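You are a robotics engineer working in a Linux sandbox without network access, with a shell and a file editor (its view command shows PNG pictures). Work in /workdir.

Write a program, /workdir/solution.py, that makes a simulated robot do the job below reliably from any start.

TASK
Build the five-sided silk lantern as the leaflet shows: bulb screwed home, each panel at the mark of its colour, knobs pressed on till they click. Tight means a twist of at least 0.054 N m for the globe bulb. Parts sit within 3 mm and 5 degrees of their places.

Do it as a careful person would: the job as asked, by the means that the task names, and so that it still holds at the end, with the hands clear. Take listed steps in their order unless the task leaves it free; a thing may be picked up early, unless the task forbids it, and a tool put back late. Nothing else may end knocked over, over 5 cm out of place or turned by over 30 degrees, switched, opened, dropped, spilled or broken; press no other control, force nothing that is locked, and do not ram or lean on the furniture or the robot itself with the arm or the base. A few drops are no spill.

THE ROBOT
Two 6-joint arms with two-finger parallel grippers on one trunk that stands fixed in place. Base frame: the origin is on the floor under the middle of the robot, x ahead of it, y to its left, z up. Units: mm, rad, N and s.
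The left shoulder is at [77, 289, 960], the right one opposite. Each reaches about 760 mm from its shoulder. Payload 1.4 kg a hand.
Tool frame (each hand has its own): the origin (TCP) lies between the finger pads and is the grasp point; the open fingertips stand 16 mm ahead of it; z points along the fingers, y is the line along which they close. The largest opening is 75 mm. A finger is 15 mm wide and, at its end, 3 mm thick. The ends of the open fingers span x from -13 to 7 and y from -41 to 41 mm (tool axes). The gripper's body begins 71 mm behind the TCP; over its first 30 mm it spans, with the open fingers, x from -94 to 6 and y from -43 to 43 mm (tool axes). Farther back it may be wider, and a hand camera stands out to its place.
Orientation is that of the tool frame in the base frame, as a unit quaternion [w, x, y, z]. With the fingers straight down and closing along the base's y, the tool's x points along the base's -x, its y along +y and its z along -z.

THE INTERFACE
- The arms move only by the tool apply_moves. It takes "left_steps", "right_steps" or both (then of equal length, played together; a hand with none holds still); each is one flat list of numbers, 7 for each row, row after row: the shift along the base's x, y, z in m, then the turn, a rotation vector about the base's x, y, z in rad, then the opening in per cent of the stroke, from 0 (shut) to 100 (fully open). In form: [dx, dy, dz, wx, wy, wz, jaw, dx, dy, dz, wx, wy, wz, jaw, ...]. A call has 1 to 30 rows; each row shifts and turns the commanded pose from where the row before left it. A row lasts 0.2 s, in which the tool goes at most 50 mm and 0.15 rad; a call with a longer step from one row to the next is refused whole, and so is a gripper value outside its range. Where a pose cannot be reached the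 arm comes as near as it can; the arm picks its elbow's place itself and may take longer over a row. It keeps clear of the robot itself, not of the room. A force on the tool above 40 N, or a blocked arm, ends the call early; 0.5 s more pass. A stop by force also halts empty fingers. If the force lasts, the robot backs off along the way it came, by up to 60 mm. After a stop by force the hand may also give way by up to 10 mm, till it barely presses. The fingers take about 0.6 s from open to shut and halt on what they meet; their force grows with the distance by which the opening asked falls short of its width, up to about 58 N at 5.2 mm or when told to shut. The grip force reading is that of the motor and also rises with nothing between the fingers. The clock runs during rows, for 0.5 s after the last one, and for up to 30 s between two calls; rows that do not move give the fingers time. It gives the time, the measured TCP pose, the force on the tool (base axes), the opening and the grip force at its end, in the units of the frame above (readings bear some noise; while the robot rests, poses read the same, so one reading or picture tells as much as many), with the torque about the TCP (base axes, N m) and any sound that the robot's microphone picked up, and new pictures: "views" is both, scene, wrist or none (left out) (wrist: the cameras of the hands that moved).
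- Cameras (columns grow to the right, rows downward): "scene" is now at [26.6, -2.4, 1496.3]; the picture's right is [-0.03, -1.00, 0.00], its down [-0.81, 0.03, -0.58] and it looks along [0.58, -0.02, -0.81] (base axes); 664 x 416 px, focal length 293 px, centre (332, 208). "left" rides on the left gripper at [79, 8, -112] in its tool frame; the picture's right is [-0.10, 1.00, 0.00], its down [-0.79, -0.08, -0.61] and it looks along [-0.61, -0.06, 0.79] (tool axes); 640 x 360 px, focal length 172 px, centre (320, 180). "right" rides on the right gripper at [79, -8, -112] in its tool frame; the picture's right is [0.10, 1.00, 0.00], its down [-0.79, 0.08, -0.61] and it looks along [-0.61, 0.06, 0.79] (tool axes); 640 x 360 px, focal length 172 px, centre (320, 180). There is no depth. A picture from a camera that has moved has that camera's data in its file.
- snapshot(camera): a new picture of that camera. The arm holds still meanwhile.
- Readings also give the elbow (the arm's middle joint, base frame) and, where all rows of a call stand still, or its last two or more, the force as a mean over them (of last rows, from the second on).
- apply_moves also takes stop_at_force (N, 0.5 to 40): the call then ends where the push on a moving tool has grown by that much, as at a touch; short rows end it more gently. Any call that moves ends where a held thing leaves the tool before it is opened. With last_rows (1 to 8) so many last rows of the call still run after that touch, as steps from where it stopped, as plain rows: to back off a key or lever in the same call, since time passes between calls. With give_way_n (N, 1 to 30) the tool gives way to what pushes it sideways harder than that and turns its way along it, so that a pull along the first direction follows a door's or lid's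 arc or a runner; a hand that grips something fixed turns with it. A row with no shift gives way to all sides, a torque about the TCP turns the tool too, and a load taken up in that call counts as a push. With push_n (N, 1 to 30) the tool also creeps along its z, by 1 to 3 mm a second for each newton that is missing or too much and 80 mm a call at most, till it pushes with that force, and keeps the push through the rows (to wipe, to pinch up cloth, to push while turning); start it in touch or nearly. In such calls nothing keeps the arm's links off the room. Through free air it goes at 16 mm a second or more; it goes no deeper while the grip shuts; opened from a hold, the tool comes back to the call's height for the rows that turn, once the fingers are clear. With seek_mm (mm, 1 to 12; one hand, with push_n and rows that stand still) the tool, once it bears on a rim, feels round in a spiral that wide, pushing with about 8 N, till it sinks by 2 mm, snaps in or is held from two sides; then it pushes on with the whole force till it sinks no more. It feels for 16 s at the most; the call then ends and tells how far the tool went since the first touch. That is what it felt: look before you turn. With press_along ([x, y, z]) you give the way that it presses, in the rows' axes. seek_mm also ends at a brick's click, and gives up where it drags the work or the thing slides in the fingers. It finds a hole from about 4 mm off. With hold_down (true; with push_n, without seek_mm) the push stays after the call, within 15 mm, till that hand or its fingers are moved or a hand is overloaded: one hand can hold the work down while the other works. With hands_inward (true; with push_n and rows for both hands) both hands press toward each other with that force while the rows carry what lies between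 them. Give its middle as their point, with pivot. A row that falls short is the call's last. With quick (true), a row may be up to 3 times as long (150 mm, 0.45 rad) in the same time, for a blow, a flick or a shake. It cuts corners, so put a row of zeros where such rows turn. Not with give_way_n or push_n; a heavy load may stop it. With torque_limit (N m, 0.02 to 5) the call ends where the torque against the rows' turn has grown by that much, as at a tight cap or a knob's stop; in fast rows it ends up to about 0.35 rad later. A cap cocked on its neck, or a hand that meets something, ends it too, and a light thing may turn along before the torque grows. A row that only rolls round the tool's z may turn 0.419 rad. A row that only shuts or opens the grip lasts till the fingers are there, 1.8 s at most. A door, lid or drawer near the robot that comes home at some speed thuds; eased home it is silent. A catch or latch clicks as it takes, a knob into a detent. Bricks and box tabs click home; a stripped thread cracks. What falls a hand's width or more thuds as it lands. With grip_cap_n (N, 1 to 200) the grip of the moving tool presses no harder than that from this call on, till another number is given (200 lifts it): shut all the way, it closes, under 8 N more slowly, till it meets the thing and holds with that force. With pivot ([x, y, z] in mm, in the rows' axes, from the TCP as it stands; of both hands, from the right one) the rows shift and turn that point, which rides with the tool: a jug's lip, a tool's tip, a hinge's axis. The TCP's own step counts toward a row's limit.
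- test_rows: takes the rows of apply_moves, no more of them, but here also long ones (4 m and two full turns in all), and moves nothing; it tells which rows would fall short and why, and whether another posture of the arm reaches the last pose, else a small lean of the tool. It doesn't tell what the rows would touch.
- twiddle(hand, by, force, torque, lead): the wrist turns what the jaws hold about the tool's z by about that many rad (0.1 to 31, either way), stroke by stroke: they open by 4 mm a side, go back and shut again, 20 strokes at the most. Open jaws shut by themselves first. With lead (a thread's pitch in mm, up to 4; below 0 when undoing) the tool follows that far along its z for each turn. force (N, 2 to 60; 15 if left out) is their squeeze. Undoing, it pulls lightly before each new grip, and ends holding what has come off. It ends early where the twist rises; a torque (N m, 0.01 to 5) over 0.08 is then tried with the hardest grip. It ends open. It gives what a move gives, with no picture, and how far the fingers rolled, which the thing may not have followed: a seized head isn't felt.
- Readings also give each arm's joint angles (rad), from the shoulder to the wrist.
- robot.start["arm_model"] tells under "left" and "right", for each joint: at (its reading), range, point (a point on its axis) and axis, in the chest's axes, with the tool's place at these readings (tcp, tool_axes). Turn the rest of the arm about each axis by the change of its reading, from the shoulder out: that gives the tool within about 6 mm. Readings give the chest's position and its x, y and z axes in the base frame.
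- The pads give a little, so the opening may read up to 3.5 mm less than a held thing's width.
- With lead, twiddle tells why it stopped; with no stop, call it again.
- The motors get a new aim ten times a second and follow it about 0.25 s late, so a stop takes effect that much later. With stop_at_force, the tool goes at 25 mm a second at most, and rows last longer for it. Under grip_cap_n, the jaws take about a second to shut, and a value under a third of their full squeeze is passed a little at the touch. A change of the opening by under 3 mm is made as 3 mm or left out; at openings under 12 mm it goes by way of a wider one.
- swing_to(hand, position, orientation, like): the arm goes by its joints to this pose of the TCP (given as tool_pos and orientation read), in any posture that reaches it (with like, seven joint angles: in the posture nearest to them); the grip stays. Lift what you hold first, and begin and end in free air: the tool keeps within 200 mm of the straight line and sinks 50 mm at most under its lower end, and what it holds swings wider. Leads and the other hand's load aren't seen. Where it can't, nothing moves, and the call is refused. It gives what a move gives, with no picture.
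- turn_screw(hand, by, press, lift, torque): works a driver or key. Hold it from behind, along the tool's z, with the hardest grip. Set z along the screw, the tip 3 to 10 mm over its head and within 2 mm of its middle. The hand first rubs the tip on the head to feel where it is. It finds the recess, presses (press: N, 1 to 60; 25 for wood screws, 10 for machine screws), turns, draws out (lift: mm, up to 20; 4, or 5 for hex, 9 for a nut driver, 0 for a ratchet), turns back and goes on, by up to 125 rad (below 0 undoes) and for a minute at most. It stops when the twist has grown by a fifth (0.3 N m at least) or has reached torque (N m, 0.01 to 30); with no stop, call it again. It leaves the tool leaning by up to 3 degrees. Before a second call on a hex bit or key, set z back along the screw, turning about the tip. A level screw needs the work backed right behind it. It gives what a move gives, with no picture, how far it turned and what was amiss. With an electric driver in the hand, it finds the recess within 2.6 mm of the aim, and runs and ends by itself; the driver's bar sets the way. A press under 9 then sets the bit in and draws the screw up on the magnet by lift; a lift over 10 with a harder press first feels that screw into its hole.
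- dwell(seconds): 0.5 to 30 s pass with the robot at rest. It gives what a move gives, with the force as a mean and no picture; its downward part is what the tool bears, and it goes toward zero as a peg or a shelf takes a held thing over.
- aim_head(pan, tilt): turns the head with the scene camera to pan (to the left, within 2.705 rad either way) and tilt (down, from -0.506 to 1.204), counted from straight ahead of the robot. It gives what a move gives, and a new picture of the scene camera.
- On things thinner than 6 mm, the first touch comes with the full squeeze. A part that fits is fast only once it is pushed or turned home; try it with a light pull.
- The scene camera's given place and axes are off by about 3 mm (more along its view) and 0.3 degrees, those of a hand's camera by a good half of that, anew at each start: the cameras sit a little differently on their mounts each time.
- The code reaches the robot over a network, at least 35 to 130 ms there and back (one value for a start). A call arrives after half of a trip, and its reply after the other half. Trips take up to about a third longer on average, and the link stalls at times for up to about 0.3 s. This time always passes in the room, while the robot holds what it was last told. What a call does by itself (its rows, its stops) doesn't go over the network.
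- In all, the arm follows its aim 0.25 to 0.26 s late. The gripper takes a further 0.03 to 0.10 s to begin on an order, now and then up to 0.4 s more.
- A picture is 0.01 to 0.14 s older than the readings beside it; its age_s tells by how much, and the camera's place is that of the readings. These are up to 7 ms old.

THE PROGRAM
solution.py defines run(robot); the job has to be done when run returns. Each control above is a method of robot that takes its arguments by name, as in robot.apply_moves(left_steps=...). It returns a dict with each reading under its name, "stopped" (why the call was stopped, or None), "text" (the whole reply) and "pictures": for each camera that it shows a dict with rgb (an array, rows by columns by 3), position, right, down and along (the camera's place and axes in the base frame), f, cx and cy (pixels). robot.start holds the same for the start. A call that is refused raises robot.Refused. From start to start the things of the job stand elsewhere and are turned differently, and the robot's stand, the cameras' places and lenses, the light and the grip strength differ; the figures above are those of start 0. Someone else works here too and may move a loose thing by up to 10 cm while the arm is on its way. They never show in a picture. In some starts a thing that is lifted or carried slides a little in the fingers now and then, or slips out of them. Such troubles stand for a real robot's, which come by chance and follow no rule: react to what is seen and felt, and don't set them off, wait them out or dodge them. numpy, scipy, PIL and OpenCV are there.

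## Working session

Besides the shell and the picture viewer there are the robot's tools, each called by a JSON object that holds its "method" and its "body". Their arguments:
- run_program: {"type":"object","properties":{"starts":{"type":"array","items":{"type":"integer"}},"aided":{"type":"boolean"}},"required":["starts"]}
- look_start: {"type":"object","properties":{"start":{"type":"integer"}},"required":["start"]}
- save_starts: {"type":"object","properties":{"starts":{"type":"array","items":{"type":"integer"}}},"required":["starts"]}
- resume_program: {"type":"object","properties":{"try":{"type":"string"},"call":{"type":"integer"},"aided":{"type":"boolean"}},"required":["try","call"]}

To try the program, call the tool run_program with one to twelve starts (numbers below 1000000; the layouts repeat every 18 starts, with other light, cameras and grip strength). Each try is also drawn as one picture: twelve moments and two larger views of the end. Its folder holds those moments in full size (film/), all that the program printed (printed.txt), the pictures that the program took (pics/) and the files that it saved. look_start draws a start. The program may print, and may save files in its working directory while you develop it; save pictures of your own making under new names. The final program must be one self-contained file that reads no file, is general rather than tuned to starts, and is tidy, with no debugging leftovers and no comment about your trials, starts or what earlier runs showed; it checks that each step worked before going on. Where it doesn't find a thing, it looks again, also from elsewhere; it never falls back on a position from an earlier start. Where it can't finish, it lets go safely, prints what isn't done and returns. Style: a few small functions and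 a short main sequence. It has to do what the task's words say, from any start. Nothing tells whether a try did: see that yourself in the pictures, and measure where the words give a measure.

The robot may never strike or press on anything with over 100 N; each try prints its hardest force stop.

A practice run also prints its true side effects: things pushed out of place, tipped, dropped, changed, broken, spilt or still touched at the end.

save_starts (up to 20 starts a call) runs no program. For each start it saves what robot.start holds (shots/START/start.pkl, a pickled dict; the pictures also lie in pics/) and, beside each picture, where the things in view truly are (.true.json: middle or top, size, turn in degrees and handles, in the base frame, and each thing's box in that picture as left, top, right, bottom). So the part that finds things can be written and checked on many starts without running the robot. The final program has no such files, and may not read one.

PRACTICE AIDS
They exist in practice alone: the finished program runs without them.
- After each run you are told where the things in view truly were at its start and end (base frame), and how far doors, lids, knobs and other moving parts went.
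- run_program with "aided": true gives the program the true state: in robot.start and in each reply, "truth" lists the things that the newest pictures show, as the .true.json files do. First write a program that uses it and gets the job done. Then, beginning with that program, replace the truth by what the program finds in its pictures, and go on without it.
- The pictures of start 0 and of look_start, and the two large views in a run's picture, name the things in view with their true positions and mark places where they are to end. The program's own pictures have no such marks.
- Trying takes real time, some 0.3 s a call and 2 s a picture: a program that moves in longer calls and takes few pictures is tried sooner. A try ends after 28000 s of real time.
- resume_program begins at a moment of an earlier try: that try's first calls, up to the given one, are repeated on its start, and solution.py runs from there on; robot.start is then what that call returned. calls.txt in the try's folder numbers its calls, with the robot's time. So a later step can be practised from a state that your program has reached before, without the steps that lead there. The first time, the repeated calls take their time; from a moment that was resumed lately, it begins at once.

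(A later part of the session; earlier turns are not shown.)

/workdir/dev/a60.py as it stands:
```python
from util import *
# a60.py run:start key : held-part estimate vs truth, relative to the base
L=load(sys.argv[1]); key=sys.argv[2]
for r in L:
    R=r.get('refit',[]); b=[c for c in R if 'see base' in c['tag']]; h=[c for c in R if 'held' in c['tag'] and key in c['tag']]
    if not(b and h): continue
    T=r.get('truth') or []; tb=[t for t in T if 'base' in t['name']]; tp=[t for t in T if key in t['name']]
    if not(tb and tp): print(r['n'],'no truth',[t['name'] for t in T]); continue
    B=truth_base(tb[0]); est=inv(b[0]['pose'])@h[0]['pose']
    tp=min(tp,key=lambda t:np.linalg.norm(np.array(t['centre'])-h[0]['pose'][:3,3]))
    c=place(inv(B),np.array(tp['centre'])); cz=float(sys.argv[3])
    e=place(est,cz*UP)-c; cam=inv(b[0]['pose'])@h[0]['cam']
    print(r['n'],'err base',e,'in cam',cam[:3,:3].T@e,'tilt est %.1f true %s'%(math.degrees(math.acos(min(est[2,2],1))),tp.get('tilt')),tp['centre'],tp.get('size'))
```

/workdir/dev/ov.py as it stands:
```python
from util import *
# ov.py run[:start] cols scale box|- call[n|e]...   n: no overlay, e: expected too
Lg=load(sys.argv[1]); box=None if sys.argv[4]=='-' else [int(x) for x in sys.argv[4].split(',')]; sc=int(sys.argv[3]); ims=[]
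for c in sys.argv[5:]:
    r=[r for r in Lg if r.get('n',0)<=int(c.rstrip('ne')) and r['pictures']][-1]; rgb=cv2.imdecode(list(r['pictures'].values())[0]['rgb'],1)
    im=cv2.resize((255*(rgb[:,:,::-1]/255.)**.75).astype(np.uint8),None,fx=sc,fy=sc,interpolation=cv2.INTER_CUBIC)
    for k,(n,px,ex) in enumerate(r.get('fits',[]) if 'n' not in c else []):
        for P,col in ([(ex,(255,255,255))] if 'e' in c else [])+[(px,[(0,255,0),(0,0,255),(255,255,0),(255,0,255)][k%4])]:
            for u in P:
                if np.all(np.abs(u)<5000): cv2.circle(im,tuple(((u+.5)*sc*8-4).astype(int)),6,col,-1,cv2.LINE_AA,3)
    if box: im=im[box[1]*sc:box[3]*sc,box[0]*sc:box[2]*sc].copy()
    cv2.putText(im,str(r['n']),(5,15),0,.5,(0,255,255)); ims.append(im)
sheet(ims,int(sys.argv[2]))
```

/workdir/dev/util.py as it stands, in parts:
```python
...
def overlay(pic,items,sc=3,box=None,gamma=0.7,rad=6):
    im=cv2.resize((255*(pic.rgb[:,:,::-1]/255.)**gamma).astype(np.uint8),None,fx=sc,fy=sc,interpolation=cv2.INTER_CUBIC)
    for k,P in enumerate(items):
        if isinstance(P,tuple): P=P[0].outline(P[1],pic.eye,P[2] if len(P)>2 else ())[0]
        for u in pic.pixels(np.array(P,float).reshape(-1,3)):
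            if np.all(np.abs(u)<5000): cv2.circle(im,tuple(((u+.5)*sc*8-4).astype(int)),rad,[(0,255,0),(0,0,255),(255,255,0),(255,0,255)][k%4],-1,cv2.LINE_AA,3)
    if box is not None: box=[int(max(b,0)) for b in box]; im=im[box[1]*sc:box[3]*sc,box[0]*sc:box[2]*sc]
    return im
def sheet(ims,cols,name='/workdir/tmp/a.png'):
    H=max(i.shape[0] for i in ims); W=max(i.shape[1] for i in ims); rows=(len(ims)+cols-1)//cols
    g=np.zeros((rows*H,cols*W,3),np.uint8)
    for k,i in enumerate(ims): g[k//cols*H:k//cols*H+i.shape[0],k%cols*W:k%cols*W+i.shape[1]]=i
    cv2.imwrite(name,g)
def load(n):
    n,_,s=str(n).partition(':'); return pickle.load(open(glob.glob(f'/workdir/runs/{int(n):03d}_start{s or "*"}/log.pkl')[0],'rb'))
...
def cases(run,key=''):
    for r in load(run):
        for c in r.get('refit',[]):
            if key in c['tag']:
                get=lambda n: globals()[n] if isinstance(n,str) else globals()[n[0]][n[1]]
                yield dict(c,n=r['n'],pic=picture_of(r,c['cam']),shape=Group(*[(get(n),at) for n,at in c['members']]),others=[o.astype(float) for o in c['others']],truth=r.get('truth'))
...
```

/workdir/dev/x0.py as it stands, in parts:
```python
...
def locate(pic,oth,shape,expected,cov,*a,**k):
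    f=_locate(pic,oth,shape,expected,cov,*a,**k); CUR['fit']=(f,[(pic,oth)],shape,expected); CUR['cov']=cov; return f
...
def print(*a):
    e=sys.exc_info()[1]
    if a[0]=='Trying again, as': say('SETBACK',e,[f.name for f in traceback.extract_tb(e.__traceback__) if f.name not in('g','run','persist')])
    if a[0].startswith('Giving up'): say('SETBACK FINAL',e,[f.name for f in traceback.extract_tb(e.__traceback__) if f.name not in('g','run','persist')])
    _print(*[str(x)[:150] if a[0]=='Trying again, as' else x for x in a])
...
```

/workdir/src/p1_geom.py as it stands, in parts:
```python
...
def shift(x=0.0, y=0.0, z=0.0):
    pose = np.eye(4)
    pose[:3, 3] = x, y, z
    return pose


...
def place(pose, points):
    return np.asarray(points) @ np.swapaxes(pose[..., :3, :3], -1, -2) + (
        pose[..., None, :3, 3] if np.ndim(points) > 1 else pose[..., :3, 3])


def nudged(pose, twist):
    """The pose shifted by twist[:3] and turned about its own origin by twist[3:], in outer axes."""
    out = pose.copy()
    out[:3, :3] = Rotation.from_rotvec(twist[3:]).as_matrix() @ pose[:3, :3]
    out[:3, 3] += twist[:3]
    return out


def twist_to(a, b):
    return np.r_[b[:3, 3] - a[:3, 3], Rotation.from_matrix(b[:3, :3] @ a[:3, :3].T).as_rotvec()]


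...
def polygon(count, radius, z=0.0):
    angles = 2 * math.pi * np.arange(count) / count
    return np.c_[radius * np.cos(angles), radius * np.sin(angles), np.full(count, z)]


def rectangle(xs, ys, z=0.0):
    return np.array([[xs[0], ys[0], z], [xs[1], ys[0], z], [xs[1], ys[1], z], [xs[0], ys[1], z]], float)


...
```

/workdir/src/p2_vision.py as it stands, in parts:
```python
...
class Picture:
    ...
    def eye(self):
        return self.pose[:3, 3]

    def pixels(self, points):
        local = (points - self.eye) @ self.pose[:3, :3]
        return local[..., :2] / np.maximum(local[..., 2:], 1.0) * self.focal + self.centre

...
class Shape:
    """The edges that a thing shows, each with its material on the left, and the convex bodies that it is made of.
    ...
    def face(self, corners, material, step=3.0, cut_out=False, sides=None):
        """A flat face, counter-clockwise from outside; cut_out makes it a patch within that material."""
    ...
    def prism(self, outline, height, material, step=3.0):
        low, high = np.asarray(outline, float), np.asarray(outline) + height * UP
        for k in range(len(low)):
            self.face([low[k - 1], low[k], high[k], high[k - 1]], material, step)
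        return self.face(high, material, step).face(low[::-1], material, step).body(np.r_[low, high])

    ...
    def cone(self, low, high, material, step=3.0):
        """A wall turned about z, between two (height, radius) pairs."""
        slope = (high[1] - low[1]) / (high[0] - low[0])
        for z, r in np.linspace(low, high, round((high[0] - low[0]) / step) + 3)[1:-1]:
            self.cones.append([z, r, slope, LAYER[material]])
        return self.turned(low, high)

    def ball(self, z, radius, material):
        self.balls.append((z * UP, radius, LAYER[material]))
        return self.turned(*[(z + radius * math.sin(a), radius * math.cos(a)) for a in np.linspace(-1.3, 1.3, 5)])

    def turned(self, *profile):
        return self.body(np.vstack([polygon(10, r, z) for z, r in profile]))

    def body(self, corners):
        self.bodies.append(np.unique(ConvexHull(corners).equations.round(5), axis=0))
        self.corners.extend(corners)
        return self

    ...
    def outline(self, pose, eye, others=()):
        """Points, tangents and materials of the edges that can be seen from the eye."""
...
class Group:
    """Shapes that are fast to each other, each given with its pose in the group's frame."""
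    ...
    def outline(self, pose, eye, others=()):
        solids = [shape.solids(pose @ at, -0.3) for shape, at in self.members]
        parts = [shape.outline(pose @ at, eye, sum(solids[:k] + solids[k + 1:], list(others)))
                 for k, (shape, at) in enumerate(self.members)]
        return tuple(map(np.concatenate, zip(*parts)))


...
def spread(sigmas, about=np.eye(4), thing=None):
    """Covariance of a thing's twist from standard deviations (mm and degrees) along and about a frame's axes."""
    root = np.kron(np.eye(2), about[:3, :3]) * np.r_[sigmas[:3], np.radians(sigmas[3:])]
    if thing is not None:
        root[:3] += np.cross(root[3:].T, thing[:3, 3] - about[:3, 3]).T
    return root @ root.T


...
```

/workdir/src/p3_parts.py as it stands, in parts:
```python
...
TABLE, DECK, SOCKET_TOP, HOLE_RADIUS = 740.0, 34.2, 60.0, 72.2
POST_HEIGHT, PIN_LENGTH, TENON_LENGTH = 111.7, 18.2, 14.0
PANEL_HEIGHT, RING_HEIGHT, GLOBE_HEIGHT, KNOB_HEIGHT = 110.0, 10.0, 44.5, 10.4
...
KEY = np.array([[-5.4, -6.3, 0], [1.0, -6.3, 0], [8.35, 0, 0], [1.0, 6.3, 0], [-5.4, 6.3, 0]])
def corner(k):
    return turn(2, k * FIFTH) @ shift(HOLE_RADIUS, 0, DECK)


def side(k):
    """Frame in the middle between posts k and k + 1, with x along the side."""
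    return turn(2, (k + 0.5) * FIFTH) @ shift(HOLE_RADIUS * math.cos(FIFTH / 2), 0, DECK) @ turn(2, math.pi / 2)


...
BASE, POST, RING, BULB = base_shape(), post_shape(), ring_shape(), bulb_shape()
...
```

```bash
cd /workdir/dev; python ov.py 39:2 2 1 - 524e 529 556 607; python - <<'E'
import sys; sys.path.insert(0,'/workdir/dev')
from util import *
L=load('39:2')
for r in L:
    if 'follow' in r and (606<=r['n']<=616 or 528<=r['n']<=540):
        f=r['follow']; print(r['n'],f['arm'],'q0',f['q0']*57.3,'goal-q0',(f['goal'][-1]-f['q0'])*1e3,'aim-q',(f['aim']-f['q'])*1e3,'dq',(f['q']-f['q0'])*1e3,f['force'])
E
python ov.py 39:2 2 1 - 524e 529 556 607
```

```text
528 right q0 [ 23.28  -0.63 109.83  72.41  89.9   86.53] goal-q0 [   0.51    8.88  136.19 -157.55   -2.86   -5.34] aim-q [  8.56   3.32  18.67 -10.49  -6.27  -6.85] dq [   1.04   18.21  132.09 -156.06   -1.53   -4.  ] [-0.6  0.7  0.2]
530 right q0 [ 23.33   0.41 117.39  63.47  89.81  86.3 ] goal-q0 [ 3.35  0.    0.   -1.98 -1.06  2.49] aim-q [ 11.27   3.12  15.36 -11.5   -6.96   5.99] dq [ 0.65  0.21  0.24 -0.97 -0.37  2.  ] [ 0.3 -0.2  0.2]
531 right q0 [ 23.37   0.42 117.41  63.41  89.79  86.41] goal-q0 [ 2.68  0.    0.   -1.28 -0.72  0.47] aim-q [  9.87   1.    15.4  -12.63  -7.74   6.43] dq [ 1.92  2.12 -0.04 -0.15  0.06  0.03] [-0.6 -1.  -0.1]
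535 right q0 [ 23.48   2.46 116.55  63.9   89.32  86.41] goal-q0 [ -5.37 -42.39  25.31 -19.61   6.6   -5.37] aim-q [ -7.61 -18.52  19.3  -13.62   5.   -10.78] dq [ -1.62 -44.57  16.03 -13.49   6.64  -0.09] [1.5 0.4 0.3]
537 right q0 [ 23.39  -0.09 117.47  63.12  89.7   86.4 ] goal-q0 [-7.89  0.    0.   -0.31  2.44 -7.23] aim-q [ -3.85 -18.69  15.84 -12.92   7.03  -7.07] dq [-11.64   0.17  -0.24  -0.38   0.41 -10.94] [ 1.8  0.3 -0.5]
538 right q0 [ 22.72  -0.08 117.46  63.1   89.73  85.78] goal-q0 [3.74 0.   0.   0.29 2.12 3.69] aim-q [  7.75 -17.92  14.81 -12.25   9.31   7.32] dq [ 0.   -0.77  0.79 -0.38 -0.16  2.07] [ 1.2 -0.6  0.3]
539 right q0 [ 22.72  -0.12 117.5   63.08  89.72  85.89] goal-q0 [ 3.73  0.    0.   -0.14  2.26  1.62] aim-q [ 11.48 -18.11  14.57 -12.43  11.61   8.95] dq [ 0.    0.19  0.24  0.04 -0.04 -0.01] [1.8 0.7 0.8]
606 left q0 [51.75 36.82 64.03 60.69 81.89 -8.6 ] goal-q0 [  5.71 -17.92  76.2  -58.62   6.56  -0.83] aim-q [ 14.81 -29.88  21.91   2.05  18.79  -5.45] dq [  0.    -3.03  65.09 -69.67  -0.53  -1.82] [ 1.4 -1.2  0.4]
608 left q0 [51.75 36.65 67.76 56.69 81.86 -8.7 ] goal-q0 [ 3.16  0.    0.   20.79  2.14 -3.77] aim-q [ 12.26 -30.92  16.2   24.07  13.58  -9.39] dq [ 0.    1.04 -0.6   5.72  0.27 -0.11] [1.  0.5 0.1]
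609 left q0 [51.75 36.71 67.72 57.02 81.88 -8.71] goal-q0 [ 3.21  0.    0.   15.68  1.99 -3.64] aim-q [ 12.31 -29.77  15.47  28.46  13.47 -10.98] dq [ 0.   -0.13  0.13  0.21  0.22 -2.05] [ 1.9 -1.3  0.3]
610 left q0 [51.75 36.7  67.73 57.03 81.89 -8.83] goal-q0 [ 3.22  0.    0.   15.36  1.78 -1.58] aim-q [ 12.32 -29.8   15.48  28.38  13.82 -12.65] dq [ 0.    0.02 -0.01 -0.02 -0.34  0.09] [ 0.1 -1.4  0.9]
611 left q0 [51.75 36.7  67.73 57.03 81.87 -8.82] goal-q0 [ 3.21  0.    0.   15.38  2.12 -1.67] aim-q [ 12.28 -29.54  15.29  25.02  13.5   -4.25] dq [  0.04  -0.26   0.19   3.37   0.31 -10.07] [ 0.8 -0.3  0.1]
612 left q0 [51.76 36.68 67.74 57.23 81.89 -9.4 ] goal-q0 [ 3.21  0.    0.   11.91  1.88  8.41] aim-q [ 12.06 -29.27  14.79  25.28  13.68  13.48] dq [ 0.25 -0.27  0.5  -0.37 -0.1   2.01] [ 0.9 -1.2 -0.4]
613 left q0 [51.77 36.67 67.77 57.21 81.89 -9.28] goal-q0 [ 2.96  0.    0.   11.84  1.98  6.4 ] aim-q [ 12.06 -28.82  14.4   24.14  13.57   9.41] dq [ 0.   -0.45  0.39  0.69  0.1   9.99] [ 0.9 -0.6 -0.4]
614 left q0 [51.77 36.64 67.79 57.24 81.89 -8.71] goal-q0 [ 2.97  0.    0.   10.81  1.88 -3.59] aim-q [ 12.07 -28.44  13.78  24.15  14.03  -7.36] dq [ 0.   -0.37  0.62 -0.34 -0.44 -1.9 ] [ 1.4 -1.1  0.4]
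```

View /workdir/tmp/a.png

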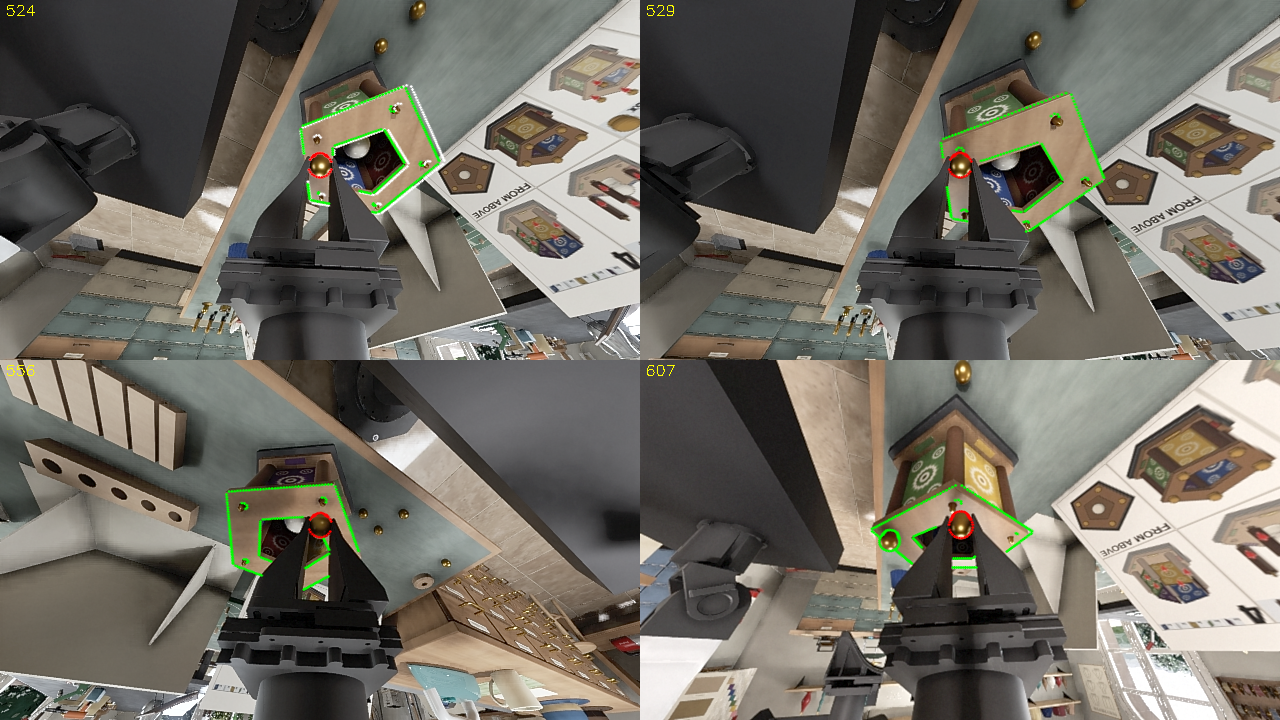

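```bash
cd /workdir/dev; python ov.py 39:2 2 3 220,70,460,240 529n 529 607n 607
```

```text
(no output)
```

View /workdir/tmp/a.png

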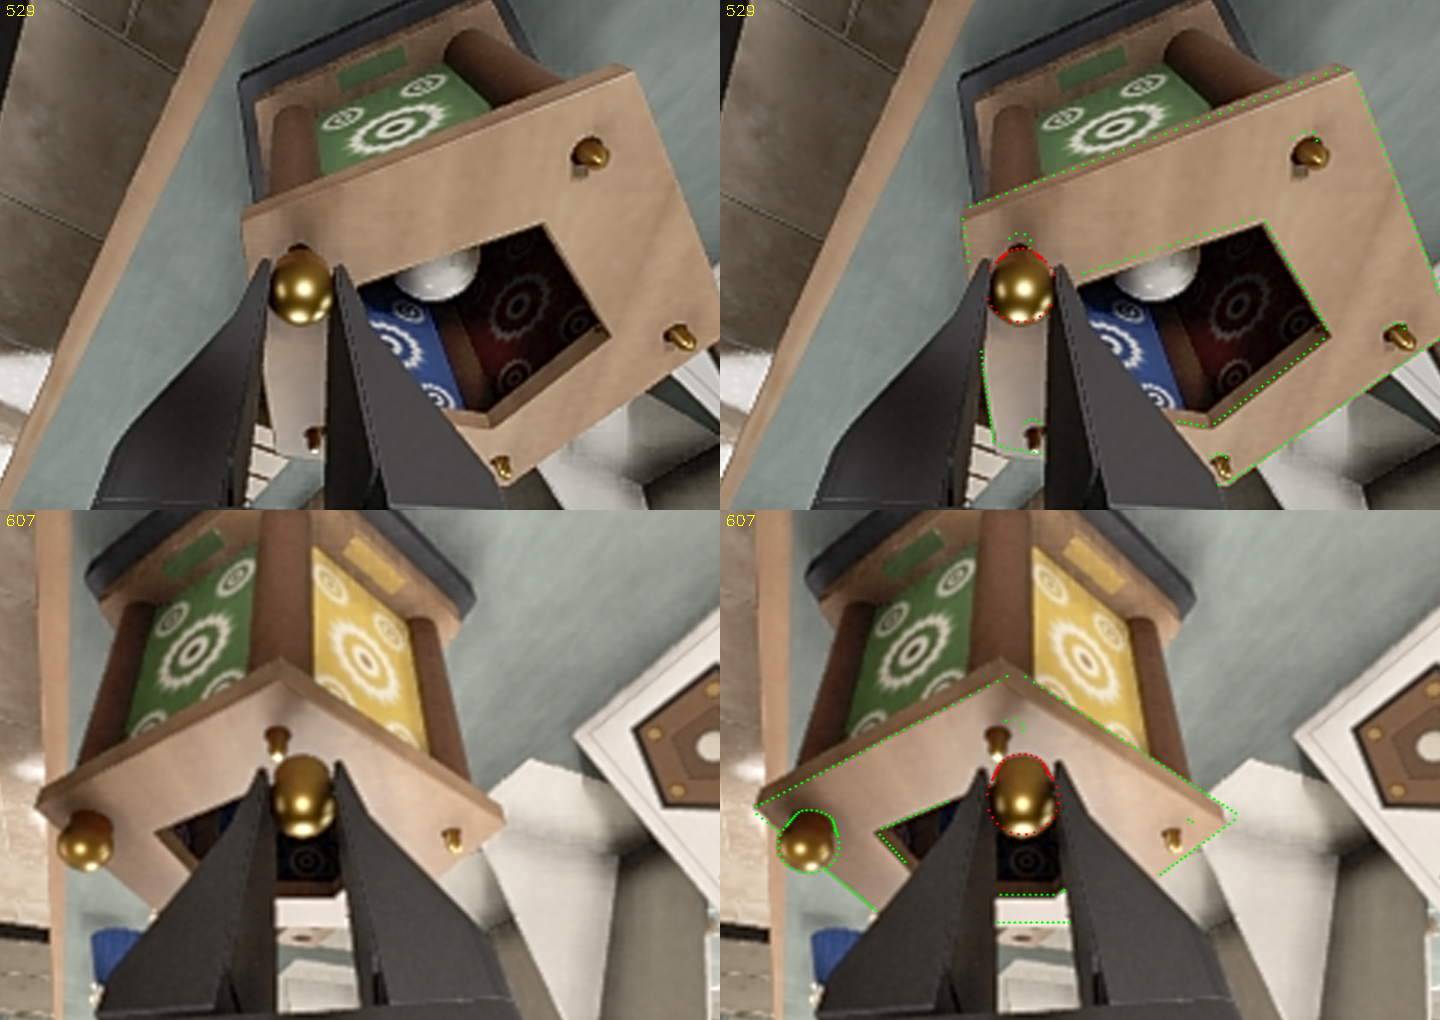

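```bash
cd /workdir/dev; cat > a64.py <<'E'
from util import *
def ring2(holes=True,pins=False):
    shape=Shape()
    for k in range(5):
        if holes: shape.face(polygon(8, 3.9) + polygon(5, HOLE_RADIUS, RING_HEIGHT)[k], "wood", cut_out=True)
    shape.plain=True
    for k in range(5):
        shape.prism(np.r_[polygon(5,93.0)[[k-1,k]],polygon(5,50.2)[[k,k-1]]],RING_HEIGHT,"wood")
    return shape
R2=ring2()
posts=[(POST,shift(z=-DECK-POST_HEIGHT)@corner(k)) for k in range(5)]
def pin():
    tip=PIN_LENGTH-2.9
    return Shape().cone((RING_HEIGHT,2.9),(tip,2.9),"brass",1.5).ball(tip,2.9,"brass")
PIN=pin(); pins=[(PIN,shift(*p)) for p in polygon(5,HOLE_RADIUS)]
DEG=np.array([1,1,1,57.3,57.3,57.3]); np.set_printoptions(precision=1)
if __name__=='__main__':
  for run in sys.argv[1:]:
    for c in cases(run,'see ring'):
        seated=c['E'][2,3]>850
        rest=[m for m in c['shape'].members if m[0] is not RING]; out=[]
        oth=c['others']
        if seated:
            tips=place(c['E'],polygon(5,HOLE_RADIUS,14))
            oth2=[o for o in oth if not (len(o)<70 and np.any((tips@o[:,:3].T+o[:,3]).max(1)<0) and np.all((place(c['E'],polygon(5,HOLE_RADIUS,26))@o[:,:3].T+o[:,3]).max(1)>0))]
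        for name,mem,o in [('plain',[(R2,np.eye(4))]+rest,oth)]+([('pins',[(R2,np.eye(4))]+rest+pins,oth2)] if seated else []):
            f=locate(c['pic'],o,Group(*mem),c['E'],c['cov']); out+=[name,'%d/%.2f'%(f.count,f.share),twist_to(c['pose'],f.pose)*DEG]
        print(run,c['n'],c['tag'][0],'old %d/%.2f'%(c['count'],c['share']),*out,flush=True)
E
export OMP_NUM_THREADS=1; (python a64.py 39:2 > ../tmp/o1.txt &) ; python a64.py 39:3 > ../tmp/o2.txt; sleep 20; head -34 ../tmp/o1.txt; cat ../tmp/o2.txt
```

```text
39:2 466 r old 284/0.98 plain 237/0.78 [-0.1 -0.1  0.2  0.  -0.1  0. ]
39:2 472 r old 274/0.99 plain 218/0.75 [ 0.  -0.   0.2  0.  -0.   0. ]
39:2 499 r old 259/0.97 plain 265/0.95 [ 0.  -0.1  0.3  0.  -0.  -0. ] pins 340/0.90 [ 0.1 -0.1  0.2 -0.  -0.1  0. ]
39:2 524 r old 159/0.70 plain 219/0.89 [ 0.1 -0.3  3.2 -0.   1.9  0.3] pins 307/0.83 [ 0.3 -0.3  2.9 -0.1  1.9  0.3]
39:2 529 r old 131/0.58 plain 186/0.81 [ 0.6 -0.6  2.3  0.1  1.3  0.3] pins 256/0.78 [ 0.5 -0.5  2.4  0.1  1.5  0.3]
39:2 536 r old 129/0.61 plain 159/0.72 [ 0.9 -0.5  1.8  0.4  0.8  0.1] pins 236/0.75 [ 1.3 -0.5  1.6 -0.1  1.2  0.2]
39:2 546 r old 179/0.81 plain 166/0.69 [-0.1  0.1  0.3 -0.  -0.5 -0. ] pins 252/0.76 [-0.   0.2  0.3 -0.2  0.1  0.1]
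39:2 547 l old 268/0.89 plain 259/0.84 [-0.2  0.3  0.6  0.2 -0.1  0.1] pins 320/0.77 [-0.2  0.4  0.6  0.2 -0.   0.1]
39:2 556 r old 193/0.89 plain 200/0.88 [ 0.3 -0.3  0.2  0.3  0.   0.1] pins 239/0.80 [ 0.3 -0.2  0.2  0.3  0.  -0. ]
39:2 559 r old 174/0.92 plain 180/0.92 [ 0.1 -0.1  0.3  0.1  0.   0. ] pins 219/0.87 [ 0.1 -0.1  0.3  0.1  0.   0.1]
39:2 601 l old 149/0.58 plain 205/0.77 [-0.1 -5.9 -2.  -0.4 -2.1  0.9] pins 241/0.75 [-0.1 -5.9 -2.  -0.5 -2.1  0.8]
39:2 607 l old 138/0.66 plain 112/0.50 [-0.7 -2.2  0.3  0.1 -0.7  0.1] pins 138/0.50 [-0.9 -4.9 -0.6  0.2 -1.3 -0.1]
39:2 620 l old 135/0.64 plain 118/0.48 [-0.9 -3.7 -0.4  0.1 -0.9  0.3] pins 171/0.56 [-1.2 -5.9 -1.2  0.2 -1.3  0.1]
39:2 634 l old 171/0.66 plain 165/0.54 [-0.6 -4.9 -1.9  0.2 -1.2 -0. ] pins 195/0.54 [-0.6 -5.3 -2.2  0.1 -1.3  0. ]
39:2 635 r old 297/0.92 plain 262/0.79 [ 0.1  0.   0.3 -0.1 -0.1  0. ] pins 314/0.79 [ 0.3  0.1  0.  -0.1 -0.1  0.1]
39:2 641 l old 142/0.67 plain 113/0.48 [-0.3 -1.7  0.3  0.1 -0.8  0.1] pins 151/0.48 [-1.2 -5.6 -0.9  0.1 -1.5  0.1]
39:2 642 r old 260/0.87 plain 225/0.75 [ 0.3 -0.   0.1 -0.  -0.1 -0. ] pins 286/0.75 [ 0.2  0.   0.1 -0.  -0.1 -0. ]
39:2 657 l old 138/0.64 plain 112/0.42 [-0.6 -1.6  0.4  0.1 -0.5 -0. ] pins 137/0.42 [-3.7 -3.7  2.1  0.1 -0.1 -0.2]
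39:2 658 r old 265/0.90 plain 226/0.76 [ 0.1  0.   0.3 -0.  -0.  -0. ] pins 291/0.73 [ 0.1  0.   0.3 -0.  -0.  -0.1]
39:2 671 l old 183/0.71 plain 175/0.61 [-0.6 -4.8 -3.1  0.2 -0.4 -0.4] pins 210/0.59 [-0.7 -5.2 -3.3  0.3 -0.6 -0.2]
39:2 672 r old 268/0.91 plain 240/0.81 [ 0.   0.   0.3 -0.  -0.   0. ] pins 303/0.76 [ 0.1  0.   0.2 -0.  -0.  -0. ]
39:2 696 l old 219/0.78 plain 234/0.71 [-0.3 -3.6 -1.8  0.2 -1.4  0.3] pins 286/0.76 [-0.3 -3.6 -1.9  0.2 -1.5  0.4]
39:2 702 l old 162/0.66 plain 194/0.70 [-0.5 -3.8 -1.1  0.2 -1.3  0. ] pins 214/0.66 [-0.5 -4.  -1.3  0.1 -1.4  0.1]
39:2 725 l old 185/0.65 plain 204/0.70 [ 0.4 -2.6 -1.7 -0.3 -0.8 -0. ] pins 269/0.68 [ 0.4 -2.9 -2.1 -0.2 -0.8  0. ]
39:2 731 l old 194/0.72 plain 205/0.73 [ 0.1 -2.7 -1.  -0.2 -1.   0.1] pins 283/0.78 [ 0.2 -2.9 -1.2 -0.3 -1.1  0.1]
39:3 465 r old 278/0.99 plain 240/0.81 [ 0.1 -0.   0.1  0.   0.  -0. ]
39:3 469 r old 273/0.98 plain 237/0.81 [ 0.  -0.   0.2  0.   0.  -0. ]
39:3 495 r old 264/0.96 plain 249/0.88 [ 0.  -0.1  0.3 -0.  -0.1 -0.1] pins 304/0.79 [ 0.  -0.2  0.4  0.   0.   0. ]
39:3 518 r old 200/0.87 plain 214/0.88 [-0.2 -0.1  0.2  0.2 -0.4 -0. ] pins 256/0.70 [-0.2 -0.2  0.1  0.6 -0.3  0.1]
39:3 524 r old 187/0.92 plain 185/0.78 [ 0.  -0.   0.2 -0.  -0.  -0. ] pins 206/0.71 [ 0.  -0.   0.2  0.  -0.1  0. ]
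39:3 555 r old 188/0.87 plain 195/0.86 [ 0.4  0.5 -0.5  0.3  0.1  0.1] pins 243/0.81 [ 0.6  0.5 -0.6  0.5  0.3  0.1]
39:3 557 r old 174/0.86 plain 171/0.83 [-0.2 -0.1  0.4 -0.2 -0.1 -0.1] pins 204/0.77 [ 0.   0.1  0.2 -0.  -0.  -0. ]
39:3 596 r old 203/0.80 plain 204/0.76 [ 0.1 -0.   0.1 -0.   0.1 -0. ] pins 233/0.72 [ 0.2  0.  -0.2 -0.2  0.6 -0. ]
39:3 600 r old 185/0.78 plain 207/0.83 [-0.3 -0.2  0.2  0.1 -0.5  0.1] pins 230/0.77 [-0.3 -0.2  0.2  0.1 -0.6  0.1]
39:3 633 r old 230/0.79 plain 252/0.82 [ 0.1 -0.4 -0.4 -0.3  0.1  0.1] pins 271/0.80 [ 0.1 -0.4 -0.4 -0.3  0.1  0.1]
39:3 637 r old 194/0.79 plain 184/0.71 [ 0.1 -0.3 -0.1 -0.1  0.   0.1] pins 189/0.72 [ 0.  -0.2 -0.1 -0.1  0.   0.1]
39:3 678 l old 144/0.89 plain 142/0.86 [ 0. -0.  0.  0. -0.  0.] pins 142/0.86 [ 0. -0.  0.  0. -0.  0.]
39:3 681 l old 103/0.77 plain 108/0.78 [ 0.  -0.  -0.   0.1  0.  -0.1] pins 109/0.77 [ 0.  -0.  -0.1  0.1  0.  -0.1]
```

```bash
cd /workdir/dev; cat > a65.py <<'E'
from a64 import *
def ring3(mat,crease,holes=True):
    shape=Shape()
    for k in range(5):
        if holes: shape.face(polygon(8, 3.9) + polygon(5, HOLE_RADIUS, RING_HEIGHT)[k], "wood", cut_out=True)
    if crease:
        shape.face(polygon(5, 93.0, RING_HEIGHT), "wood").face(polygon(5, 50.2, RING_HEIGHT), "wood", cut_out=True)
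    n=len(shape.edges); shape.plain=True
    for k in range(5):
        shape.prism(np.r_[polygon(5,93.0)[[k-1,k]],polygon(5,50.2)[[k,k-1]]],RING_HEIGHT,mat)
    if crease: shape.edges[n:]=[e for e in shape.edges[n:] if e[2]<9.9]
    return shape
V=[('old',RING,0),('plain',R2,0),('pine',ring3('pine',0),0),('both',ring3('pine',1),0),('pins',ring3('pine',0),1)]
rnd=np.random.default_rng(1)
for run,ns in eval(sys.argv[1]):
    for c in cases(run,'see ring'):
        if c['n'] not in ns: continue
        rest=[m for m in c['shape'].members if m[0] is not RING]; oth=c['others']; tips=place(c['E'],polygon(5,HOLE_RADIUS,14))
        oth2=[o for o in oth if not (len(o)<70 and np.any((tips@o[:,:3].T+o[:,3]).max(1)<0) and np.all((place(c['E'],polygon(5,HOLE_RADIUS,26))@o[:,:3].T+o[:,3]).max(1)>0))]
        cov=c['cov']+spread((3,3,3,.7,.7,.7))
        ref=locate(c['pic'],oth2,Group((V[4][1],np.eye(4)),*rest,*pins),c['pose'],cov,0.99).pose; T=place(ref,polygon(5,HOLE_RADIUS,18)); 
        cam=c['pic'].pose; k=np.linalg.norm(T-place(cam,np.array([0,0,150.])),axis=1).argmin()
        Es=[nudged(ref,np.linalg.cholesky(cov)@rnd.normal(size=6)*0.8) for _ in range(6)]; out=[]
        for name,S,p in V:
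            fs=[locate(c['pic'],oth2 if p else oth,Group((S,np.eye(4)),*rest,*(pins if p else [])),E,cov) for E in Es]
            d=[np.linalg.norm(place(f.pose,polygon(5,HOLE_RADIUS,18))[k]-T[k]) for f in fs]
            out.append('%s %.2f %.1f/%.1f'%(name,np.median([f.share for f in fs]),np.median(d),max(d)))
        print(run,c['n'],' | '.join(out),flush=True)
E
export OMP_NUM_THREADS=1; (timeout 550 python a65.py "[('39:2',(524,529,546,556,601,607,671,696,725))]" > ../tmp/o1.txt &) ; timeout 550 python a65.py "[('39:3',(495,518,555,596,600,633,637,678,681))]" > ../tmp/o2.txt; sleep 15; cat ../tmp/o1.txt ../tmp/o2.txt
```

```text
39:2 524 old 0.70 5.4/5.6 | plain 0.90 0.5/0.6 | pine 0.91 0.5/0.5 | both 0.90 0.2/0.3 | pins 0.83 0.1/0.2
39:2 529 old 0.87 1.0/3.8 | plain 0.85 0.4/0.4 | pine 0.85 0.4/0.5 | both 0.88 0.6/0.6 | pins 0.77 0.2/0.2
39:2 546 old 0.92 0.3/0.4 | plain 0.86 0.5/0.6 | pine 0.86 0.5/0.6 | both 0.89 0.2/0.2 | pins 0.85 0.1/0.2
39:2 556 old 0.90 0.6/0.7 | plain 0.89 0.2/0.3 | pine 0.93 0.2/0.2 | both 0.89 0.4/0.5 | pins 0.85 0.1/0.2
39:2 601 old 0.59 7.0/7.1 | plain 0.77 0.2/0.4 | pine 0.79 0.2/0.3 | both 0.83 0.5/0.6 | pins 0.76 0.2/0.3
39:2 607 old 0.64 8.6/9.6 | plain 0.74 0.4/0.5 | pine 0.77 0.4/0.5 | both 0.82 0.3/0.4 | pins 0.72 0.2/0.4
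39:2 671 old 0.70 6.9/7.0 | plain 0.77 1.6/1.7 | pine 0.78 1.6/1.8 | both 0.84 0.4/0.5 | pins 0.78 0.1/0.2
39:2 696 old 0.78 4.7/4.8 | plain 0.84 0.1/0.3 | pine 0.84 0.1/0.3 | both 0.86 0.3/0.4 | pins 0.81 0.1/0.2
39:2 725 old 0.72 3.8/4.0 | plain 0.79 0.2/0.3 | pine 0.80 0.2/0.3 | both 0.79 0.2/0.3 | pins 0.76 0.2/0.3
39:3 495 old 0.96 0.4/0.5 | plain 0.87 0.1/3.6 | pine 0.92 0.1/3.6 | both 0.93 0.3/0.3 | pins 0.82 0.0/0.1
39:3 518 old 0.87 0.7/0.7 | plain 0.89 0.5/0.5 | pine 0.88 0.5/0.6 | both 0.84 0.6/0.6 | pins 0.70 0.1/0.2
39:3 555 old 0.86 1.2/3.3 | plain 0.87 0.3/0.3 | pine 0.86 0.3/2.7 | both 0.83 0.9/3.2 | pins 0.82 0.1/0.1
39:3 596 old 0.80 0.7/0.7 | plain 0.76 0.6/0.6 | pine 0.76 0.6/0.6 | both 0.76 0.7/0.8 | pins 0.72 0.0/0.3
39:3 600 old 0.75 0.8/1.0 | plain 0.83 0.1/0.2 | pine 0.83 0.1/0.2 | both 0.77 0.6/0.8 | pins 0.77 0.1/0.1
39:3 633 old 0.78 0.7/1.0 | plain 0.82 0.3/0.4 | pine 0.84 0.2/0.3 | both 0.83 0.3/0.5 | pins 0.82 0.2/0.3
39:3 637 old 0.79 0.5/0.6 | plain 0.75 0.2/0.8 | pine 0.76 0.1/0.6 | both 0.77 0.1/0.4 | pins 0.76 0.1/0.7
39:3 678 old 0.89 0.1/0.3 | plain 0.87 0.1/0.3 | pine 0.88 0.2/0.3 | both 0.88 0.1/0.4 | pins 0.88 0.1/0.3
39:3 681 old 0.75 0.4/0.6 | plain 0.74 0.3/0.9 | pine 0.75 0.4/4.2 | both 0.76 0.4/0.6 | pins 0.75 0.5/1.1
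```

```bash
cd /workdir/dev; cat > a66.py <<'E'
from util import *
DEG=np.array([1,1,1,57.3,57.3,57.3]); np.set_printoptions(precision=1)
def base2(crease):
    shape = Shape()
    if crease: shape.face(polygon(5, 95.06, DECK), "wood")
    for k in range(5):
        shape.face(place(side(k), rectangle((-16, 16), (-16.6, -7.2))), "wood", cut_out=True, sides=(1, 2, 3))
        shape.face(place(corner(k), KEY), "wood", cut_out=True)
    for k in range(5):
        lo,hi=polygon(5,95.06,16.3),polygon(5,95.06,DECK)
        shape.face([lo[k-1],lo[k],hi[k],hi[k-1]],"pine",sides=[0])
    shape.body(np.r_[polygon(5, 95.06), polygon(5, 95.06, DECK)]).body(np.r_[polygon(5, 106), polygon(5, 106, 16)])
    return shape.turned((DECK, 18.5), (SOCKET_TOP + 1, 16))
B2=base2(1)
for run in sys.argv[1:]:
    out=[]
    for c in cases(run,'see base'):
        if np.sqrt(c['cov'][0,0])<1.8: continue
        mem=[(B2 if m is BASE else m,at) for m,at in c['shape'].members]
        f=locate(c['pic'],c['others'],Group(*mem),c['E'],c['cov'],0.99,2); d=twist_to(c['pose'],f.pose)*DEG
        out.append('%d%s %.2f>%.2f %.1f%s'%(c['n'],c['tag'][0],c['share'],f.share,np.linalg.norm(d[:3]),'!!' if np.linalg.norm(d[:3])>1 else ''))
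    print(run,' | '.join(out),flush=True)
E
export OMP_NUM_THREADS=1; (timeout 550 python a66.py 39:2 39:6 38:3 > ../tmp/o1.txt &) ; timeout 550 python a66.py 39:3 39:10 38:2 > ../tmp/o2.txt; sleep 15; cat ../tmp/o1.txt ../tmp/o2.txt
```

```text
39:2 7l 0.91>0.84 0.0 | 10r 0.92>0.92 0.0 | 21r 0.86>0.87 0.1 | 23r 0.91>0.92 0.1 | 25r 0.90>0.91 0.1 | 27r 0.90>0.90 0.1 | 29r 0.88>0.86 0.1 | 33r 0.92>0.91 0.1 | 33r 0.92>0.91 0.1 | 51l 0.93>0.93 0.0 | 52r 0.89>0.81 0.0 | 70l 0.93>0.93 0.0 | 74r 0.94>0.94 0.0 | 156r 0.87>0.87 0.0 | 175r 0.90>0.90 0.0 | 188r 0.80>0.75 0.2 | 205r 0.82>0.81 0.1 | 217r 0.75>0.69 0.1 | 246r 0.79>0.76 0.1 | 273r 0.81>0.80 0.2 | 284r 0.88>0.88 0.3 | 298r 0.83>0.84 0.3 | 313r 0.78>0.77 0.1 | 336r 0.72>0.72 0.1 | 346r 0.75>0.74 0.0 | 367r 0.72>0.73 0.1 | 382r 0.77>0.77 0.0 | 402r 0.68>0.70 0.1 | 414r 0.64>0.64 0.0 | 433r 0.77>0.74 0.1 | 443r 0.70>0.70 0.1 | 463r 0.73>0.74 0.2 | 482r 0.69>0.70 0.1 | 499r 0.75>0.74 0.1
39:6 7l 0.93>0.84 0.1 | 10r 0.96>0.96 0.0 | 20r 0.90>0.90 0.0 | 24r 0.94>0.95 0.0 | 24r 0.96>0.96 0.0 | 40l 0.94>0.90 0.0 | 41r 0.94>0.79 0.1 | 45l 0.87>0.87 0.0 | 46r 0.93>0.79 0.1 | 89r 0.78>0.78 0.0
38:3 7l 0.69>0.93 2.2!! | 10r 0.96>0.96 0.1 | 19r 0.96>0.96 0.1 | 21r 0.97>0.97 0.0 | 25r 0.96>0.97 0.0 | 25r 0.97>0.96 0.1 | 40l 0.86>0.85 0.4 | 421r 0.84>0.84 0.0
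39:3 7l 0.92>0.94 0.3 | 10r 0.95>0.95 0.0 | 20r 0.96>0.96 0.0 | 22r 0.95>0.95 0.0 | 26r 0.97>0.97 0.0 | 26r 0.97>0.97 0.0 | 42l 0.91>0.91 0.0 | 43r 0.89>0.81 0.0 | 47l 0.93>0.93 0.0 | 48r 0.90>0.83 0.0 | 64l 0.95>0.95 0.0 | 68r 0.94>0.94 0.0 | 151r 0.93>0.93 0.0 | 164r 0.89>0.89 0.0 | 178r 0.89>0.90 0.2 | 194r 0.81>0.83 0.2 | 208r 0.84>0.84 0.2 | 224r 0.78>0.79 0.2 | 239r 0.82>0.82 0.3 | 259r 0.79>0.80 0.2 | 271r 0.82>0.82 0.0 | 288r 0.78>0.78 0.0 | 309r 0.77>0.77 0.3 | 332r 0.78>0.79 0.1 | 350r 0.76>0.76 0.3 | 365r 0.77>0.77 0.2 | 377r 0.76>0.78 0.3 | 394r 0.75>0.77 0.2 | 408r 0.71>0.71 0.1 | 429r 0.66>0.68 0.2 | 447r 0.66>0.67 0.3 | 462r 0.72>0.74 0.4 | 476r 0.72>0.74 0.4 | 495r 0.70>0.72 0.2
39:10 7l 0.94>0.87 0.0 | 10r 0.92>0.84 0.0 | 19r 0.94>0.94 0.0 | 21r 0.94>0.94 0.0 | 23r 0.92>0.92 0.0 | 25r 0.91>0.91 0.0 | 29r 0.93>0.93 0.0 | 29r 0.94>0.94 0.0 | 44l 0.89>0.89 0.0 | 45r 0.87>0.80 0.0
38:2 7l 0.91>0.84 0.4 | 10r 0.94>0.94 0.0 | 20r 0.94>0.94 0.1 | 22r 0.93>0.93 0.1 | 24r 0.93>0.93 0.1 | 26r 0.93>0.93 0.1 | 28r 0.93>0.94 0.1 | 32r 0.96>0.96 0.0 | 32r 0.96>0.96 0.0 | 45l 0.93>0.93 0.3 | 68r 0.96>0.96 0.0 | 154r 0.85>0.85 0.1 | 168r 0.85>0.85 0.0 | 185r 0.80>0.74 0.2 | 199r 0.77>0.75 0.2 | 218r 0.80>0.74 0.1 | 249r 0.80>0.78 0.0 | 264r 0.80>0.77 0.0 | 278r 0.89>0.90 0.3 | 291r 0.83>0.84 0.4 | 305r 0.79>0.79 0.1 | 329r 0.67>0.68 0.1 | 348r 0.73>0.73 0.0 | 349l 0.66>0.64 0.2 | 380r 0.66>0.66 0.2 | 393r 0.76>0.76 0.1 | 412r 0.75>0.74 0.2 | 430r 0.72>0.73 0.0 | 446r 0.75>0.76 0.1 | 474l 0.64>0.65 0.1 | 497r 0.63>0.65 0.2 | 515r 0.73>0.69 0.5 | 538r 0.72>0.70 0.1 | 551r 0.73>0.73 0.3 | 570r 0.70>0.70 0.1 | 593l 0.66>0.71 0.7
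```

```bash
cd /workdir/dev; awk '$1>=24 && $1<=99' ../runs/039_start6/say.txt | cut -c1-150; python a60.py 39:6 bulb 32.5
```

```text
24     r see base 274/0.94 [0.7 0.8 0.2 0.1 0.1 0.2] 
24     r see base 280/0.96 [-0.0 0.1 0.6 0.0 -0.0 -0.0] 
24    truth base [10.1 0.0 30.0] y-90 t0;
25 CHECKPOINT s2
25 TAKE bulb left cost 0.7 lean 21 50 [266.6 295.2 745.5]
28     l see bulb 46/0.84 [1.8 5.0 -0.7 0.0 -0.1 -2.1] 
32     l see bulb 45/0.83 [-0.5 -1.0 -0.7 0.0 -0.0 -0.1] 
35   gripped 39.6 [0.4 0.0 -1.5 -0.0 0.2 -0.0] F [0.2 -0.3 1.1]
37     l held bulb 44/0.81 [-3.7 -0.4 1.6 -0.0 -3.5 0.2] 
39   witness at [-12.4 -208.2 123.9] lean 30
40     l see base 249/0.94 [-1.5 -2.6 0.8 -0.2 0.2 0.1] 
41     r see base 313/0.94 [-3.2 -0.1 1.1 -0.5 0.4 -0.1] 
41     r held bulb 20/0.59 [-15.3 -0.8 7.0 1.3 -19.2 0.1] 
41     l held bulb 36/0.67 [12.7 0.2 -3.8 -0.3 13.4 -0.7] 
41 SETBACK the bulb has turned in the fingers ['set_bulb', 'build_in', 'bring', 'put', 'take_aim', 'check_hold']
41     l held bulb 35/0.65 [0.5 0.0 -0.3 -0.0 0.6 0.0] 
44   witness at [137.4 -153.6 126.5] lean 30
45     l see base 215/0.87 [-4.2 -0.6 1.1 0.1 0.2 -0.7] 
46     r see base 317/0.93 [0.2 0.0 0.3 -0.0 -0.0 0.0] 
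46     r held bulb 23/0.72 [-11.4 1.1 4.2 -1.0 -18.3 1.0] 
46     l held bulb 39/0.71 [11.3 -1.1 -4.9 0.9 16.8 -1.5] 
51    glide [-0.5 1.5 14.2 0.3 -0.0 -0.1] F [-0.7 -2.8 0.1] o 39.6
52     l see base 237/0.90 [1.6 0.6 0.1 -0.0 -0.1 0.1] 
53     r see base 295/0.94 [2.3 0.0 1.3 0.1 -0.3 -0.3] 
53     r held bulb 15/0.48 [0.2 -0.0 -1.5 0.0 0.3 -0.0] BAD
53     l held bulb 38/0.70 [1.3 -0.2 -0.4 0.3 1.2 -0.3] 
60    settle [0.4 3.9 16.3 0.1 0.3 -0.3] F [-1.2 -1.8 -0.5] o 39.6
63    dip [-0.2 1.1 8.5 -0.9 0.5 -0.2] F [-0.6 0.6 2.5] o 39.6
65    dip [0.2 1.1 8.0 -0.9 0.4 -0.3] F [-0.5 -1.9 3.8] o 39.6
66    dip [-0.4 1.5 10.1 -0.7 0.3 -0.3] F [0.6 2.5 -0.2] o 39.6
67    glide [-0.6 -1.3 10.1 -0.7 0.0 0.1] F [0.7 2.8 0.4] o 39.6
68     l see base 239/0.90 [-0.7 -0.3 1.1 -0.1 0.1 0.0] 
69     r see base 294/0.93 [0.5 -0.2 -0.0 0.0 -0.0 -0.1] 
69     r held bulb 16/0.52 [-1.1 -0.0 0.8 0.0 -0.1 -0.0] 
69     l held bulb 37/0.67 [-0.3 -0.2 1.0 0.2 -1.6 -0.1] 
76    settle [2.6 0.2 8.0 0.7 -0.7 0.0] F [1.1 2.5 0.5] o 39.6
77    dip [2.6 0.1 6.9 0.6 -0.6 0.0] F [1.1 -0.3 1.8] o 39.6
80    dip [5.2 0.2 1.7 0.3 -1.3 -0.2] F [-0.2 -1.4 3.8] o 39.6
81    glide [5.1 0.6 1.9 0.4 -1.2 -0.2] F [0.2 -2.8 1.5] o 39.6
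82    bear [5.3 0.5 1.6 0.3 -1.3 -0.3] F [-0.5 -3.1 3.9] o 39.6
83    bear [5.4 0.8 2.2 0.1 -1.2 -0.3] F [-0.6 -3.0 1.5] o 39.6
86     l see base 250/0.70 [0.4 0.8 -0.2 -0.0 0.0 0.1] 
86     l see bulb 8/0.15 [-1.6 0.3 1.2 -0.1 -1.1 -0.0] BAD
86 SETBACK the bulb is not home ['set_bulb', 'build_in']
86 TAKE bulb right cost 0.2 lean 0 0 [332.7 -129.0 791.4]
89     r see base 290/0.78 [-2.5 1.0 -1.7 0.1 0.4 0.1] 
89     r see bulb 4/0.10 [-0.2 0.8 -0.2 -1.0 -0.3 0.0] BAD
89 SETBACK the bulb is not where it was ['set_bulb', 'build_in', 'bring', 'take', 'close_in', 'approach', 'sight']
93   spot bulb True [446.6 -217.8 745.6] 0.58
93 TAKE bulb right cost 1.3 lean 33 40 [446.6 -217.8 745.6]
95     r see bulb 14/0.45 [7.0 -0.7 9.7 1.1 -0.4 -0.7] BAD
95 SETBACK the bulb is not where it was ['set_bulb', 'build_in', 'bring', 'take', 'close_in', 'approach', 'sight']
99   spot bulb True [457.7 -144.3 745.6] 0.41
99 SETBACK no grasp takes the bulb to its place ['set_bulb', 'build_in', 'bring', 'next_move']
99 SETBACK no grasp takes the bulb to its place ['set_bulb', 'build_in', 'bring', 'next_move']
99 SETBACK FINAL no grasp takes the bulb to its place ['set_bulb', 'build_in', 'bring', 'next_move']
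99 CHECKPOINT s3
99 STOOD DOWN
40 err base [-6.94 11.92 -0.21] in cam [  5.25  -1.02 -12.71] tilt est 4.5 true 5 [326.0, -122.0, 856.0] [41.0, 41.0, 65.0]
41 err base [-0.27  8.09  4.02] in cam [ 8.    3.99 -1.29] tilt est 17.6 true 5 [326.0, -122.0, 856.0] [41.0, 41.0, 65.0]
45 err base [17.6  14.58 -0.65] in cam [ 19.62  -0.24 -11.73] tilt est 1.4 true 10 [339.0, -123.0, 858.0] [41.0, 41.0, 65.0]
46 err base [15.83  9.41  1.73] in cam [ 8.16  8.29 14.39] tilt est 17.8 true 10 [339.0, -123.0, 858.0] [41.0, 41.0, 65.0]
52 err base [1.64 2.16 0.47] in cam [ 1.79  0.32 -2.08] tilt est 1.5 true 11 [332.0, -127.0, 838.0] [41.0, 41.0, 65.0]
53 err base [ 1.06  2.05 -0.19] in cam [1.98 0.38 1.14] tilt est 0.0 true 11 [332.0, -127.0, 838.0] [41.0, 41.0, 65.0]
68 err base [ 1.43  3.   -0.49] in cam [ 1.85 -0.76 -2.7 ] tilt est 1.5 true 10 [331.0, -127.0, 832.0] [41.0, 41.0, 65.0]
69 err base [0.76 2.5  1.18] in cam [2.38 1.55 0.37] tilt est 0.7 true 10 [331.0, -127.0, 832.0] [41.0, 41.0, 65.0]
```

```bash
cd /workdir/dev; cat > a67.py <<'E'
from util import *
# a67.py run:start tag n... : crops round the held fit
run=sys.argv[1]; ims=[]; want=sys.argv[3:]
for c in cases(run,sys.argv[2]):
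    if '%d%s'%(c['n'],c['tag'][0]) in want:
        pic=c['pic']; P=c['shape'].outline(c['pose'],pic.eye,c['others'])[0]; E=c['shape'].outline(c['E'],pic.eye,c['others'])[0]
        m=pic.pixels(place(c['E'],np.mean(c['shape'].members[0][0].corners,0))); box=(m[0]-42,m[1]-42,m[0]+42,m[1]+42)
        for it in ([],[P,E]):
            im=overlay(pic,it,4,box,rad=7).copy(); cv2.putText(im,'%d%s %.2f'%(c['n'],c['tag'][0],c['share']),(5,15),0,.5,(0,255,255)); ims.append(im)
sheet(ims,4)
E
python a67.py 39:6 'held bulb' 37l 41r 41l 46r 46l 53r
```

```text
(no output)
```

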